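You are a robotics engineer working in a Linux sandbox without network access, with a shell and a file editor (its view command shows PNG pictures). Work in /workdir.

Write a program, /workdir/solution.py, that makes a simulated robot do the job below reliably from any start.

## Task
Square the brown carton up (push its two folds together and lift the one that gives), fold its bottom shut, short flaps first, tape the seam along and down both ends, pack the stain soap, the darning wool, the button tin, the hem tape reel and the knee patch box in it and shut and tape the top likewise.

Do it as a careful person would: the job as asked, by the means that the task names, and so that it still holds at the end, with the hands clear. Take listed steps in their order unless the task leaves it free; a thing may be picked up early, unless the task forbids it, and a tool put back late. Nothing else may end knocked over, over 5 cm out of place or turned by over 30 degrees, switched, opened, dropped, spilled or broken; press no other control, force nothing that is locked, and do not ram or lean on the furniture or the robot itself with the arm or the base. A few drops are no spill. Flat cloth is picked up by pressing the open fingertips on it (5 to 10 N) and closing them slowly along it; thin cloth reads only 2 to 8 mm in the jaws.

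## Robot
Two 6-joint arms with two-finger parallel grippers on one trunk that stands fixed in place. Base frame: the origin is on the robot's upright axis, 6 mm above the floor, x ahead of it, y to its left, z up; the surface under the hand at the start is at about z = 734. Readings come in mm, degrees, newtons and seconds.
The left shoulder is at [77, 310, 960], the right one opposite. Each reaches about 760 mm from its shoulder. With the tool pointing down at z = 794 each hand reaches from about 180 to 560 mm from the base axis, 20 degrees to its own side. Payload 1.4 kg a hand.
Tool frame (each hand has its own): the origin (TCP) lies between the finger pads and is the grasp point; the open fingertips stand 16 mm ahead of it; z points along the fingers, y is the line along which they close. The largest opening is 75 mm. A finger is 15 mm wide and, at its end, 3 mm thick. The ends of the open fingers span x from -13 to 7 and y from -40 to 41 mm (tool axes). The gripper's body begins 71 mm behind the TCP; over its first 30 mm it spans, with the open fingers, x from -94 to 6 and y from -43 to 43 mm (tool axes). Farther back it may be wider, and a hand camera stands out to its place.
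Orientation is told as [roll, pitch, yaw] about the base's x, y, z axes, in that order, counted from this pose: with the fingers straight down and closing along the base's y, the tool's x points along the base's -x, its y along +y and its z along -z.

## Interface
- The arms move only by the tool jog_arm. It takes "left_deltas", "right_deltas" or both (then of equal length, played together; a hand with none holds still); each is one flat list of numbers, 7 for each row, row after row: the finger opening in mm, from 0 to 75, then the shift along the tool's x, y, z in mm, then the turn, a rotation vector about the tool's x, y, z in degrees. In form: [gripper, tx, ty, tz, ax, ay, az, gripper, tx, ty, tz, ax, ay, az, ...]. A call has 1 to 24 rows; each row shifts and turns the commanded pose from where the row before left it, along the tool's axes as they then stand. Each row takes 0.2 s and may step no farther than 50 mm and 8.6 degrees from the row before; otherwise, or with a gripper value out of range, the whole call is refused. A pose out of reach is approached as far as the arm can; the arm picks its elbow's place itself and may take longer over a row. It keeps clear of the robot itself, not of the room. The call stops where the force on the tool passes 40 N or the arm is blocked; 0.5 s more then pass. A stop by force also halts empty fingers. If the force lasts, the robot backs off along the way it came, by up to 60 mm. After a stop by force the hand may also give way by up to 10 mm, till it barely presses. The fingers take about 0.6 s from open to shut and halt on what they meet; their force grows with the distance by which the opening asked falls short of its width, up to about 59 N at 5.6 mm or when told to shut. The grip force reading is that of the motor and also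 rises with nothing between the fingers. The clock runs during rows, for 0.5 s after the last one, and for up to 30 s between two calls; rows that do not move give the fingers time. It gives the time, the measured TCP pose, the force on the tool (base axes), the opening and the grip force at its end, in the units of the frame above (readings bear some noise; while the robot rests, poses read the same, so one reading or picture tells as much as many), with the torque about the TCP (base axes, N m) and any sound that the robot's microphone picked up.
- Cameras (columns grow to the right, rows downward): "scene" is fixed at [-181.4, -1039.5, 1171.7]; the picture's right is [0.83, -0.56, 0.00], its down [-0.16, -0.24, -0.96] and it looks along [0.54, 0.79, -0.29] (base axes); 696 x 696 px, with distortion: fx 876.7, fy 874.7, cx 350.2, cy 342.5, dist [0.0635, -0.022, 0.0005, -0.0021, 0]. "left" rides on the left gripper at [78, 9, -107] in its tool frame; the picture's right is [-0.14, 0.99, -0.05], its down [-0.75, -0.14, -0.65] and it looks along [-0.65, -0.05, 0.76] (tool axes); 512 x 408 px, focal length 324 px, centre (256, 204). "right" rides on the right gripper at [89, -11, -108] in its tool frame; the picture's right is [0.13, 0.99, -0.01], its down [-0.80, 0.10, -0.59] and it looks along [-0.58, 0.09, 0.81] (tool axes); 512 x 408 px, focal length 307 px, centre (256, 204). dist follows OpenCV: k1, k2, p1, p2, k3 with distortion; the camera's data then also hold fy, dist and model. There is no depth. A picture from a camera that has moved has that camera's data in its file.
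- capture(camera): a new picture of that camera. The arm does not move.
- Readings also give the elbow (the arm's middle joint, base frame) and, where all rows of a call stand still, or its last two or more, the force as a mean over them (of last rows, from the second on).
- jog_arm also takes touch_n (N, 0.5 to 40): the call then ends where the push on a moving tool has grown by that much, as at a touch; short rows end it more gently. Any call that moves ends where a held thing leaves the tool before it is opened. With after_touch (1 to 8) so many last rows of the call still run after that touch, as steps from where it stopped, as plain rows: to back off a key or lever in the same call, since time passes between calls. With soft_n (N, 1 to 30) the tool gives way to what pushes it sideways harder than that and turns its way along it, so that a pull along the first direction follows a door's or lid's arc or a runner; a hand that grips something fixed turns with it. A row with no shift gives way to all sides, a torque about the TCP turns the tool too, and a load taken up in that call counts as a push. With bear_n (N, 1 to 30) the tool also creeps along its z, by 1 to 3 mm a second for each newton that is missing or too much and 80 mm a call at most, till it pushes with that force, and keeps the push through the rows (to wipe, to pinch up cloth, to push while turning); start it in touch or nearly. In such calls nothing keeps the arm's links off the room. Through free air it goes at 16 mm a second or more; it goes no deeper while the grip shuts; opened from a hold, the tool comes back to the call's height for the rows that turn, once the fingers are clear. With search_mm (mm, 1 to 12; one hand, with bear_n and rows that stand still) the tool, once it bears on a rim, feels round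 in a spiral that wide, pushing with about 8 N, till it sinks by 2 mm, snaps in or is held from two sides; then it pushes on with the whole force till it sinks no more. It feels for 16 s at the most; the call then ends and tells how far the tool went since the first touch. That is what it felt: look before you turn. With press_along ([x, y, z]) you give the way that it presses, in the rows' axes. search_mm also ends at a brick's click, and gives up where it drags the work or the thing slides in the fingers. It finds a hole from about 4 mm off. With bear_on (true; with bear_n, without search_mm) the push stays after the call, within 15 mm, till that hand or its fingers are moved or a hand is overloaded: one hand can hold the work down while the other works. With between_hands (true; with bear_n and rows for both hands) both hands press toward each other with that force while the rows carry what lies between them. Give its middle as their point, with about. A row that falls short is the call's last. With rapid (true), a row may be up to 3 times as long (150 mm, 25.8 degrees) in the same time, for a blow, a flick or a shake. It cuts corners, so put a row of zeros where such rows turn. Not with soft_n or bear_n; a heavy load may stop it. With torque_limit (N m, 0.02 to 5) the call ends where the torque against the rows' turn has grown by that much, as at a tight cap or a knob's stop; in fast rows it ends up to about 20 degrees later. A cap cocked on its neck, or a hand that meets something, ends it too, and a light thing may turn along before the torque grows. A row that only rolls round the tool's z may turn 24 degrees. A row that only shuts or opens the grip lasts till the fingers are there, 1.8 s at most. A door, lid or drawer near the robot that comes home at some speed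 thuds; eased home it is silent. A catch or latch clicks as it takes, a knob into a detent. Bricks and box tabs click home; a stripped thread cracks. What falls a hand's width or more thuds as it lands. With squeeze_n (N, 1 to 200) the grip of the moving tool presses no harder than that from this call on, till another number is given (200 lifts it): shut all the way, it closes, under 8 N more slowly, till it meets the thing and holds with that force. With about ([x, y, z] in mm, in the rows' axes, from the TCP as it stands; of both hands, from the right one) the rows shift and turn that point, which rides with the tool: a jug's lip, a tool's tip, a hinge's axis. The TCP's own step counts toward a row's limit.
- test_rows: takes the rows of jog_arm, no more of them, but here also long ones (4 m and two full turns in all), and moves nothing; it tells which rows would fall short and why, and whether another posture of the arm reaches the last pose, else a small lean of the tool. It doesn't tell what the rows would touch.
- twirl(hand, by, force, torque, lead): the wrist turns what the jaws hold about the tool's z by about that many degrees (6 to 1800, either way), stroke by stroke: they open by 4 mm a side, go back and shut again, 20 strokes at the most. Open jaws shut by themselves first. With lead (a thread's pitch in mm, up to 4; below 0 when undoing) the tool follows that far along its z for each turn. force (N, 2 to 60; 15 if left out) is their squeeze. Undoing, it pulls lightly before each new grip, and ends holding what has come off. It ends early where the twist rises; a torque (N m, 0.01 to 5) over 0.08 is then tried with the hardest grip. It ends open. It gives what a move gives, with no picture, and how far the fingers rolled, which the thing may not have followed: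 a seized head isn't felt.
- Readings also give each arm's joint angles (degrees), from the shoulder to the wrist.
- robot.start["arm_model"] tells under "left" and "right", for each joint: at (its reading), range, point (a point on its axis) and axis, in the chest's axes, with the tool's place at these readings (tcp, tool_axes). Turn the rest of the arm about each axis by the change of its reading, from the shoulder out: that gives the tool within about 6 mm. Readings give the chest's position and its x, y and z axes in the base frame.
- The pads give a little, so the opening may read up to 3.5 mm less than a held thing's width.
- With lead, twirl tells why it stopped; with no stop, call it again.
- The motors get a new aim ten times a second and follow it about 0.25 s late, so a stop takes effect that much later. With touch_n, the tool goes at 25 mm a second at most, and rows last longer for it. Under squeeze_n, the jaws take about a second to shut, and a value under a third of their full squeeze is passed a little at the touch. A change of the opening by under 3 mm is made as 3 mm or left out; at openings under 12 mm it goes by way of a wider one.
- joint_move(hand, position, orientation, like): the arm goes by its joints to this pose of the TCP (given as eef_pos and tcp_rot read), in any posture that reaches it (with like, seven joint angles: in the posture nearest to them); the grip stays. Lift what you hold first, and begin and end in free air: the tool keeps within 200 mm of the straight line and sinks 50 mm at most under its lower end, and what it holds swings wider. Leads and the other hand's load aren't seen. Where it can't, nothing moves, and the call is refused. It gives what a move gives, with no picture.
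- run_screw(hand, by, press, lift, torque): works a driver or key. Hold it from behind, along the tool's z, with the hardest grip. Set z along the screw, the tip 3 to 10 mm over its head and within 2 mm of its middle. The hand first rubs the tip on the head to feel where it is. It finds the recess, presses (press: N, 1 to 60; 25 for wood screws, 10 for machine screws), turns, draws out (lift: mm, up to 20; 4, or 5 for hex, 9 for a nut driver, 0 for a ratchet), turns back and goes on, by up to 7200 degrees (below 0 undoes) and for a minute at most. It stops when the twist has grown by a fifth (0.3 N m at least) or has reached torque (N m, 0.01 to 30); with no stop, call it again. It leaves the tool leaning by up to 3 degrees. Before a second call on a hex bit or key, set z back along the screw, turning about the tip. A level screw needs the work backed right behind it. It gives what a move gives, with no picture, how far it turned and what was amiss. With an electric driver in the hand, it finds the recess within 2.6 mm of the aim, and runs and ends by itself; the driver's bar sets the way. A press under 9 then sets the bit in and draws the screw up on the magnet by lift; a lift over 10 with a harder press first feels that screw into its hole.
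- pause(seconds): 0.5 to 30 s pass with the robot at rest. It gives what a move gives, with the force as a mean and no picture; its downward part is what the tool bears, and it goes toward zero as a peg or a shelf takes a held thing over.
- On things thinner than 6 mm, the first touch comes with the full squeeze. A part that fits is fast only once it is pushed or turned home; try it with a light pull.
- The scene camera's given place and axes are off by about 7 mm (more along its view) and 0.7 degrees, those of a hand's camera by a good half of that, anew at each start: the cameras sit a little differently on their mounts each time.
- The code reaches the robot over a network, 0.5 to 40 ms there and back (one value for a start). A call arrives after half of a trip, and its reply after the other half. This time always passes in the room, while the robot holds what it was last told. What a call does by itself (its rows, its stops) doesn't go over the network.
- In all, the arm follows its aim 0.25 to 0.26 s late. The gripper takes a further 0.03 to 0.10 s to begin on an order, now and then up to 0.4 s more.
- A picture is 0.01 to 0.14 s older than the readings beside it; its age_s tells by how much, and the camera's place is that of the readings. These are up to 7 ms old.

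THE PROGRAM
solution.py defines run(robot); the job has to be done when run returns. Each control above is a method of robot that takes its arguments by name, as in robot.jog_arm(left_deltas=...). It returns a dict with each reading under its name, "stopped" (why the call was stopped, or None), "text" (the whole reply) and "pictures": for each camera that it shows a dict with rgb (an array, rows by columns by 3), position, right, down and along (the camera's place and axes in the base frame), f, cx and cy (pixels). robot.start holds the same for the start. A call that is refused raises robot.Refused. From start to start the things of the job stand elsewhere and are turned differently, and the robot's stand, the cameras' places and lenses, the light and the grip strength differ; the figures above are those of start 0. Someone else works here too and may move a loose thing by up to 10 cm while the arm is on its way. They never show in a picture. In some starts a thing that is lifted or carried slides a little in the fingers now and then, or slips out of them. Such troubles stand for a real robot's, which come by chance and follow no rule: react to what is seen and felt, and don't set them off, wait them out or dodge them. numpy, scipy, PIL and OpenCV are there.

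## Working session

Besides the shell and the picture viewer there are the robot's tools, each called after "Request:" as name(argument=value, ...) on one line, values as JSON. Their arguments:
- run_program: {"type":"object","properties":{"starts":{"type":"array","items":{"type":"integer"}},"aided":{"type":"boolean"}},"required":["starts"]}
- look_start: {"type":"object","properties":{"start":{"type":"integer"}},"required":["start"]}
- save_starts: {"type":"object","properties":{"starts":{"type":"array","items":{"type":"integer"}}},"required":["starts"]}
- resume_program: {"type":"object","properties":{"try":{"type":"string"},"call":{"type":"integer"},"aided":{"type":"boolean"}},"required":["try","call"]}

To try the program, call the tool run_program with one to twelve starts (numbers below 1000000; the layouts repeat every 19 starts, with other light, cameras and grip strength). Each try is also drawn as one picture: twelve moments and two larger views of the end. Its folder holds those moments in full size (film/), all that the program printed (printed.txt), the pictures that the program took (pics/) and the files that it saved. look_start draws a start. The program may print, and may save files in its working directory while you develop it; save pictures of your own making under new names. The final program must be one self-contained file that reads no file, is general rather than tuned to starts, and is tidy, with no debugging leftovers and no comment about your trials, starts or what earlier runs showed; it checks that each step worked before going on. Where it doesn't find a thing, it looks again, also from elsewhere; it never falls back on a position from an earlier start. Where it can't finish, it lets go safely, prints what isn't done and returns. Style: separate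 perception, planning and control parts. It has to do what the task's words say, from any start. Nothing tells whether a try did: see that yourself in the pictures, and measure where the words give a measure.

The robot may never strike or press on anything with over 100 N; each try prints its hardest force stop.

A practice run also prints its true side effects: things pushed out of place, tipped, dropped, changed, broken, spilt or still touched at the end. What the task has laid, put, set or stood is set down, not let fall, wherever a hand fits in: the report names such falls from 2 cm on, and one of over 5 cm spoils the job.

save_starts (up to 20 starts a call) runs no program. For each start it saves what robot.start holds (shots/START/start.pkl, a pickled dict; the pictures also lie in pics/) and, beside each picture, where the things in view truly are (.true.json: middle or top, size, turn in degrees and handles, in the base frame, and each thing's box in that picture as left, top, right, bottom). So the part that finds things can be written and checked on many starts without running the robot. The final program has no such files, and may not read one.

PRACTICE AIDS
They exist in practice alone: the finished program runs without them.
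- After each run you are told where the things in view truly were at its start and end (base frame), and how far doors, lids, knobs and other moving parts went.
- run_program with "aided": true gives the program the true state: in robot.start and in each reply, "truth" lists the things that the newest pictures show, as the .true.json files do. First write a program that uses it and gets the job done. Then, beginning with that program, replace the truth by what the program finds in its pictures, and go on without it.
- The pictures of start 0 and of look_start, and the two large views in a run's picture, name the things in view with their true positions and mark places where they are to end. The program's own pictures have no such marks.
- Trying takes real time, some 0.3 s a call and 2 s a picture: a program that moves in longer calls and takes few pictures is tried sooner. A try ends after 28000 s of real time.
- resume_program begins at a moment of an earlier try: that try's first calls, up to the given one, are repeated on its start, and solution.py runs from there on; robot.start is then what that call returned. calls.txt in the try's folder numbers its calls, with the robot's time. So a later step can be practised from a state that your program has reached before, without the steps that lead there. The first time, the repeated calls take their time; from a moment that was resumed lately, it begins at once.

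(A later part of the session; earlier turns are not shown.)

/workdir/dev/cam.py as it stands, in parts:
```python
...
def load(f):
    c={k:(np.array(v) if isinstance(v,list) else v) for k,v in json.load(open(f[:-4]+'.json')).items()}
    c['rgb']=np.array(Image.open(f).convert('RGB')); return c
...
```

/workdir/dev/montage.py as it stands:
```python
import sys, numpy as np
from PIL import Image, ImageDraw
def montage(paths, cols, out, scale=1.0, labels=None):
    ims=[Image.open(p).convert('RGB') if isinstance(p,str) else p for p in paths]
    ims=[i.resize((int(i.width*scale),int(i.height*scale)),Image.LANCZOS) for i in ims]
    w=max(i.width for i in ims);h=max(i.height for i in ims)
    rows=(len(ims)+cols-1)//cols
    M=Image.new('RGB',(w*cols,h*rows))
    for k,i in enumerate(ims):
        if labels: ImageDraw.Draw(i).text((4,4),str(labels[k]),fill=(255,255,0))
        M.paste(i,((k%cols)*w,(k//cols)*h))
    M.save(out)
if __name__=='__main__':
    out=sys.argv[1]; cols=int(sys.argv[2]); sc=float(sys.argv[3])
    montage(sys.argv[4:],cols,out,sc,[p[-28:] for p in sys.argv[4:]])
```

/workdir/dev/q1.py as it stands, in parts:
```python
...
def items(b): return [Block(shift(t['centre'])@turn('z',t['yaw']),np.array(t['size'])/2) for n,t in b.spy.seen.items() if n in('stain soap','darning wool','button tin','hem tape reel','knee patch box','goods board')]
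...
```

```bash
cd /workdir; for f in t1 t2 t3; do echo "#### $f"; cat dev/$f.py; done; python3 - <<'E'
import json
d=json.load(open('/workdir/shots/7/pics/000_scene.true.json'))
for t in d['things']: print({k:v for k,v in t.items() if k!='box'})
E
```

```text
#### t1
from f7 import *
from scipy.optimize import least_squares
def true_gun(b):
    t=b.spy.T['red tape gun'];G=b.R.pose@inv(b.v['g'])
    def res(x):
        T=G@shift(x[:3])@spin(x[3:]);return np.r_[place(T)-t['centre'],apply(T,(-93.5,-17.2,0))-t['handles'][0],wrap(heading(T)-t['yaw'])*norm(T[:2,0]),acos(T[2,2])-t['tilt'],x[3:]*.02]
    x=least_squares(res,np.zeros(6)).x;return G@shift(x[:3])@spin(x[3:]),x
def gs(b,tag):
    b.st(tag,'right')
    if b.dry or 'red tape gun' not in b.spy.T: return
    G,x=true_gun(b);M=inv(lid(b.carton()))@G;b.P('       roller',I(apply(M,ROLLER)),'beta %.0f'%atan2(-M[0,0],-M[2,0]),'slip',I(x),[v for k,v in b.spy.T.items() if 'tape' in k and k not in('red tape gun','hem tape reel')])
def go(b,P,along,up,beta,fx=0,fz=0,**k): b.move('right',gunat(P,along,up,beta)@b.v['g'],push=axis(P,'x')*fx+Z*fz,**{'pace':5,'rows':2,**k});gs(b,(along,up,beta))
def run(robot):
    b=Lab(robot,'ready');G,x=true_gun(b);b.P(x);b.v['g']=inv(G)@b.R.pose;b.R.point=apply(inv(b.v['g']),ROLLER);P=lid(b.carton())
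    b.R.load=(b.R.load[0],4.3)
    go(b,P,-145,-35,20);go(b,P,-125,-35,20,1);go(b,P,-125,-35,20,5);b.cap('scene')
    go(b,P,-125,-18,20,5);go(b,P,-125,0,22,5,0);go(b,P,-122,9,24,4,-4);go(b,P,-113,12,26,1,-7);b.cap('scene')
    go(b,P,-90,12,28,1,-8);go(b,P,-70,12,28,1,-8);b.cap('scene');b.mark('t1')
    go(b,P,-70,40,28);b.cap('scene')
#### t2
from t1 import *
END=113.5;RR=12;W=END+RR
def gs(b,tag):
    if b.dry: return b.st(tag,'right')
    c=b.carton();P=lid(c);o=[]
    if 'red tape gun' in b.spy.T: G,x=true_gun(b);M=inv(P)@G;o=['rol',I(apply(M,ROLLER)),'b%.0f'%atan2(-M[0,0],-M[2,0]),'slip %.0f'%norm(x[3:])]
    b.P(b.spy.n,tag,I(apply(inv(b.v['P']),place(P)))[:2],'%.0f'%heading(P),I(c.upper[1::2]),*o,'F',P[:3,:3].T@b.R.force-4.8*Z)
def roll(b,P,way,v):
    arm=b.R;R=P[:3,:3]
    for along,up,beta,press,pull in way:
        n=Z if up>5 else X*np.sign(along);F=R@((v['T']*vec(cos(pull),0,sin(pull)) if pull is not None else 0)-press*n)
        b.move('right',gunat(P,along,up,beta)@b.v['g'],push=F+v['x'],pace=5,rows=2)
        m=R.T@arm.miss;m=m-n*(m@n)*(press>0);v['x']=.85*v['x']+.6*arm.spring(R@m);v['x']*=min(1,3/norm(v['x']));gs(b,'%.0f,%.0f'%(along,up))
def aside(b,P,along=-40,y=58):
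    h='left';c=b.carton();a=b.L;b.move(h,shift(20*Z)@a.aim,push=0*Z,rows=4)
    T=shift(apply(P,(along,-y,0)))@turn('z',-65)@turn('y',90+40)@shift(-TIP);b.move(h,shift(25*Z)@T,0);b.move(h,T,pace=5);b.move(h,push=-20*Z,rows=4);b.st('aside',h)
def run(robot):
    b=Lab(robot,'ready');G,x=true_gun(b);b.v['g']=inv(G)@b.R.pose;b.R.point=apply(inv(b.v['g']),ROLLER);P=b.v['P']=lid(b.carton());b.R.load=(b.R.load[0],4.4)
    v=b.v['v']=dict(T=2.3,x=np.zeros(3));b.move('left',push=-22*Z)
    roll(b,P,[(-140,-36,20,0,None),(-W,-36,19,1,None),(-W,-36,19,5.5,None),(-W,-28,19,5.5,90),(-W,-20,20,5.5,90),(-W,-10,21,5,90),(-W,5,23,0,90),(-W+5,22,26,0,80),(-108,24,28,0,45),(-103,12,30,2,0),(-100,12,30,8,0),(-85,12,32,9,0),(-70,12,34,9,0),(-70,12,34,9,None)],v);b.cap('scene')
    aside(b,P);roll(b,P,[(s,12,np.interp(s,[-70,100],[34,48]),9,0) for s in(-55,-30,0,30,60,85,100)],v);b.cap('scene');b.mark('t2')
    roll(b,P,[(106,12,50,6,0),(120,12,50,0,0),(134,4,50,0,-30),(136,-8,50,0,-60),(W,-12,50,2,-90),(W,-15,50,5.5,-90),(W,-30,50,5.5,-90),(W,-45,50,5.5,-90)],v);b.cap('scene');b.mark('t3')
    roll(b,P,[(W,-45-(50-be)/3,be,5,-90) for be in(42,34,26,18)],v)
    b.cap('scene');go(b,P,150,-50,18);b.cap('scene');b.mark('t4')
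#### t3
from t2 import *
CAM={h:None for h in HANDS}
def cam(h):
    p,d,a={'left':((78,9,-107),(-.75,-.14,-.65),(-.65,-.05,.76)),'right':((89,-11,-108),(-.8,.1,-.59),(-.58,.09,.81))}[h]
    return frame(vec(*p),vec(*a),np.cross(d,a))
def look(b,h,at,dirn,dist,blocks):
    sp=b.space(h,b.tz,b.fixed+blocks,75)
    def pose(x): return frame(at,dirn,Y+.01*X)@spin(x[...,:3]*vec(1,1,0))@turn('z',x[...,2])@shift(0,0,-dist-x[...,3])@turn('x',-10)@inv(cam(h))
    x,s=best_of(lambda x:sp.ease(pose(x))-.2*norm(x[:,:2])-.05*abs(x[:,3]),[20,20,120,30]);b.P('look',s,x);b.travel(sp,pose(x),75);b.cap(h)
def put(b):
    T=shift(508,-522,777)@turn('z',-21)@b.v['g'];h='right';b.travel(b.space(h,b.tz,b.fixed+b.carton().blocks(),22),shift(60*Z)@T,pace=20);b.move(h,T,pace=6);b.R.load=(b.R.load[0],0);b.move(h,push=-2*Z,rows=3)
    b.move(h,opening=55,push=0*Z,rows=3);b.R.held=np.zeros((0,4));b.R.point=TIP;b.move(h,shift(80*Z)@T)
def run(robot):
    b=Lab(robot,'t4');b.P(b.R.lag,b.R.slack);b.move('left',shift(40*Z)@b.L.aim,push=0*Z);put(b);b.st();c=b.carton();P=lid(c)
    look(b,'left',apply(P,(-90,0,0)),unit(vec(.2,-.8,-.5)),180,c.blocks())
    b.travel(b.space('left',b.tz,b.fixed+b.carton().blocks()),forward('left',vec(-15,-25,10,70,0,0)))
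    look(b,'right',apply(P,(-100,0,0)),unit(vec(-.3,.6,-.6)),180,c.blocks()+b.gun)
    look(b,'right',apply(P,(0,0,0)),unit(vec(.3,0,-1)),200,c.blocks()+b.gun)
    look(b,'right',apply(P,(113,0,-30)),unit(vec(1,.2,-.7)),180,c.blocks()+b.gun);b.mark('taped')
{'name': 'brown carton', 'centre': [497.0, -123.0, 749.0], 'size': [220.0, 101.0, 4.0], 'yaw': -88.0, 'tilt': 0, 'foot_top_z': [748.0, 751.0]}
{'name': 'stain soap', 'centre': [374.0, 167.0, 768.0], 'size': [45.0, 75.0, 28.0], 'yaw': 13.0, 'tilt': 0, 'foot_top_z': [754.0, 782.0]}
{'name': 'brown carton inside', 'top': [452.0, -125.0, 826.0], 'size': [208.0, 138.0], 'yaw': -88.0}
{'name': 'darning wool', 'centre': [472.0, 114.0, 774.0], 'size': [50.0, 80.0, 40.0], 'yaw': 96.0, 'tilt': 0, 'foot_top_z': [754.0, 794.0]}
{'name': 'button tin', 'centre': [396.0, 86.0, 767.0], 'size': [54.0, 54.0, 27.0], 'yaw': 166.0, 'tilt': 0, 'foot_top_z': [754.0, 781.0]}
{'name': 'hem tape reel', 'centre': [459.0, 180.0, 768.0], 'size': [50.0, 48.0, 28.0], 'yaw': -138.0, 'tilt': 0, 'foot_top_z': [754.0, 782.0]}
{'name': 'knee patch box', 'centre': [573.0, 154.0, 765.0], 'size': [70.0, 45.0, 22.0], 'yaw': 73.0, 'tilt': 0, 'foot_top_z': [754.0, 776.0]}
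{'name': 'brown carton left bottom flap', 'centre': [411.0, -91.0, 756.0], 'handles': [[382.0, -116.0, 757.0]], 'moves': 'turns', 'axis': [0.03, -1.0, 0.03], 'pivot': [449.0, -90.0, 756.0], 'now': 0.0, 'shut_open': [90.0, 0.0]}
{'name': 'brown carton front bottom flap', 'centre': [408.0, -126.0, 749.0], 'handles': [[377.0, -91.0, 749.0]], 'moves': 'turns', 'axis': [-0.03, 1.0, 0.0], 'pivot': [446.0, -125.0, 749.0], 'now': 0.0, 'shut_open': [90.0, 0.0]}
{'name': 'brown carton left wall', 'centre': [495.0, -88.0, 756.0], 'moves': 'turns', 'axis': [-1.0, -0.03, 0.0], 'pivot': [498.0, -163.0, 757.0], 'now': 2.0, 'shut_open': [90.0, 0.0]}
{'name': 'brown carton back bottom flap', 'centre': [413.0, -276.0, 759.0], 'handles': [[384.0, -312.0, 759.0]], 'moves': 'turns', 'axis': [0.03, -1.0, 0.0], 'pivot': [451.0, -275.0, 759.0], 'now': 0.0, 'shut_open': [90.0, 0.0]}
{'name': 'brown carton right bottom flap', 'centre': [418.0, -311.0, 752.0], 'handles': [[387.0, -288.0, 751.0]], 'moves': 'turns', 'axis': [-0.03, 1.0, -0.03], 'pivot': [456.0, -310.0, 752.0], 'now': -0.0, 'shut_open': [90.0, 0.0]}
{'name': 'brown carton back wall', 'centre': [502.0, -273.0, 759.0], 'moves': 'turns', 'axis': [-1.0, -0.03, 0.0], 'pivot': [505.0, -383.0, 757.0], 'now': 178.0, 'shut_open': [90.0, 0.0]}
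{'name': 'brown carton left top flap', 'centre': [580.0, -85.0, 756.0], 'handles': [[610.0, -84.0, 756.0]], 'moves': 'turns', 'axis': [-0.03, 1.0, -0.03], 'pivot': [542.0, -86.0, 756.0], 'now': 0.0, 'shut_open': [90.0, 0.0]}
{'name': 'brown carton front top flap', 'centre': [585.0, -120.0, 749.0], 'handles': [[615.0, -119.0, 749.0]], 'moves': 'turns', 'axis': [0.03, -1.0, 0.0], 'pivot': [547.0, -121.0, 749.0], 'now': 0.0, 'shut_open': [90.0, 0.0]}
{'name': 'brown carton right wall', 'centre': [503.0, -308.0, 752.0], 'moves': 'turns', 'axis': [-1.0, -0.03, 0.0], 'pivot': [500.0, -233.0, 751.0], 'now': 2.0, 'shut_open': [90.0, 0.0]}
```

View /workdir/start0/pics/000_scene.png

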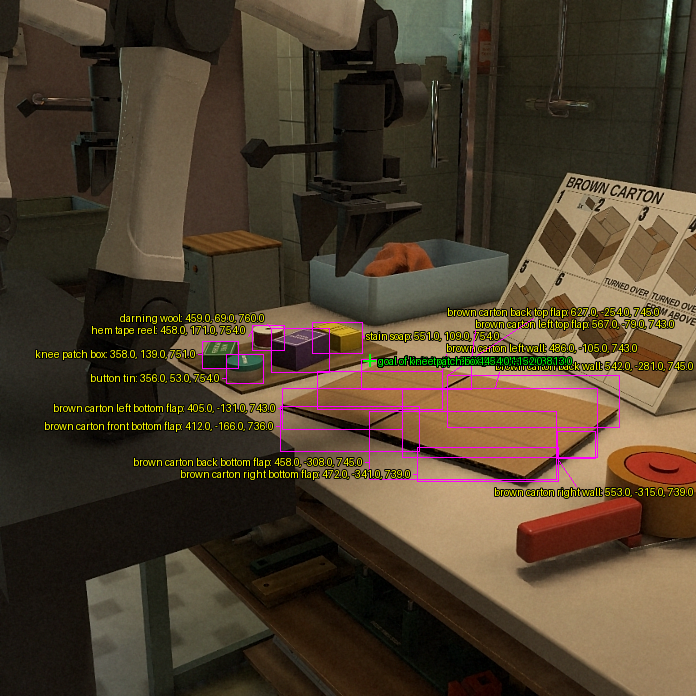

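```bash
cd /workdir; cat dev/pics.py; ls runs | tail -5; ls runs/040_start7 runs/040_start7/pics | head -40; python3 - <<'E'
import json,pickle
d=json.load(open('/workdir/shots/7/pics/000_scene.true.json'))
print([t['name'] for t in d['things']])
print({k:v for k,v in d.items() if k!='things'})
for c in ('left','right'):
    d=json.load(open(f'/workdir/shots/7/pics/000_{c}.true.json'))
    print([t['name'] for t in d['things']])
s=pickle.load(open('/workdir/shots/7/start.pkl','rb'))
print(s.keys()); print({k:(v if k!='rgb' else v.shape) for k,v in s['pictures']['left'].items()})
print({k:(v if k!='rgb' else v.shape) for k,v in s['pictures']['scene'].items()})
E
du -sh runs; df -h /workdir | tail -1
```

```text
import sys,glob,os,subprocess
sys.path.insert(0,'/workdir/dev')
from montage import *
import argparse
ap=argparse.ArgumentParser();ap.add_argument('-r',default=None);ap.add_argument('-c',type=int,default=3);ap.add_argument('-w',type=int,default=512);ap.add_argument('-k',default='');ap.add_argument('-b',default=None);ap.add_argument('-s',default=':');ap.add_argument('-o',default='a')
a=ap.parse_args()
d=glob.glob('/workdir/runs/%s_*'%a.r)[0] if a.r else subprocess.getoutput('/workdir/dev/last')
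fs=sorted(glob.glob(d+'/pics/*.png'),key=lambda f:int(os.path.basename(f).split('_')[0]))
fs=[f for f in fs if '/000_' not in f and a.k in os.path.basename(f)]
fs=eval('fs[%s]'%a.s) if ':' in a.s else [fs[i] for i in eval('[%s]'%a.s)]
ims=[]
for f in fs:
    i=Image.open(f)
    if 'scene' in f:
        if a.b: i=i.crop(eval(a.b))
    else: i=i.rotate(180)
    ims.append(i.resize((a.w,int(a.w*i.height/i.width)),Image.LANCZOS))
montage(ims,a.c,'/workdir/view/%s.png'%a.o,1,[os.path.basename(f) for f in fs])
044_start7
045_start7
046_start7
047_start7
048_start7
runs/040_start7:
calls.txt
film
film.png
log.txt
pics
printed.txt
solution.py

runs/040_start7/pics:
263_left.json
263_left.png
268_right.json
268_right.png
270_right.json
270_right.png
275_right.json
275_right.png
['brown carton', 'stain soap', 'brown carton inside', 'darning wool', 'button tin', 'hem tape reel', 'knee patch box', 'brown carton left bottom flap', 'brown carton front bottom flap', 'brown carton left wall', 'brown carton back bottom flap', 'brown carton right bottom flap', 'brown carton back wall', 'brown carton left top flap', 'brown carton front top flap', 'brown carton right wall']
{'time_s': 0.0}
['brown carton', 'stain soap', 'brown carton inside', 'darning wool', 'button tin', 'hem tape reel', 'knee patch box', 'brown carton left bottom flap', 'brown carton front bottom flap', 'brown carton left wall', 'brown carton back bottom flap', 'brown carton right bottom flap', 'brown carton back wall', 'brown carton left top flap', 'brown carton front top flap', 'brown carton right wall']
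['brown carton', 'stain soap', 'brown carton inside', 'darning wool', 'button tin', 'hem tape reel', 'knee patch box', 'brown carton left bottom flap', 'brown carton front bottom flap', 'brown carton left wall', 'brown carton back bottom flap', 'brown carton right bottom flap', 'brown carton back wall', 'brown carton left top flap', 'brown carton front top flap', 'brown carton right wall']
dict_keys(['stopped', 'text', 'time', 'left_eef_pos', 'left_tcp_rot', 'left_wrist_force', 'left_moment', 'left_opening', 'left_finger_force', 'left_joint angles', 'left_elbow', 'right_eef_pos', 'right_tcp_rot', 'right_wrist_force', 'right_moment', 'right_opening', 'right_finger_force', 'right_joint angles', 'right_elbow', 'chest position', 'chest axes', 'pictures', 'arm_model'])
{'position': array([ 180.7,  463.5, 1129.5]), 'right': array([ 0.1604,  0.9868, -0.0225]), 'down': array([ 0.7454, -0.1061,  0.6581]), 'along': array([ 0.6471, -0.1223, -0.7526]), 'f': 343.8, 'cx': 256.0, 'cy': 204.0, 'age_s': 0.015, 'rgb': (408, 512, 3)}
{'position': array([  -62.2, -1536.7,  1245.9]), 'right': array([ 0.9234, -0.3838,  0.    ]), 'down': array([-0.0897, -0.2158, -0.9723]), 'along': array([ 0.3731,  0.8979, -0.2336]), 'f': 977.4, 'cx': 327.1, 'cy': 338.4, 'fy': 976.4, 'dist': array([ 0.0556, -0.0031, -0.0018, -0.0013,  0.    ]), 'model': 'radial', 'age_s': 0.043, 'rgb': (696, 696, 3)}
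274M	runs
/dev/vda        252G  1.8G   80G   3% /
```

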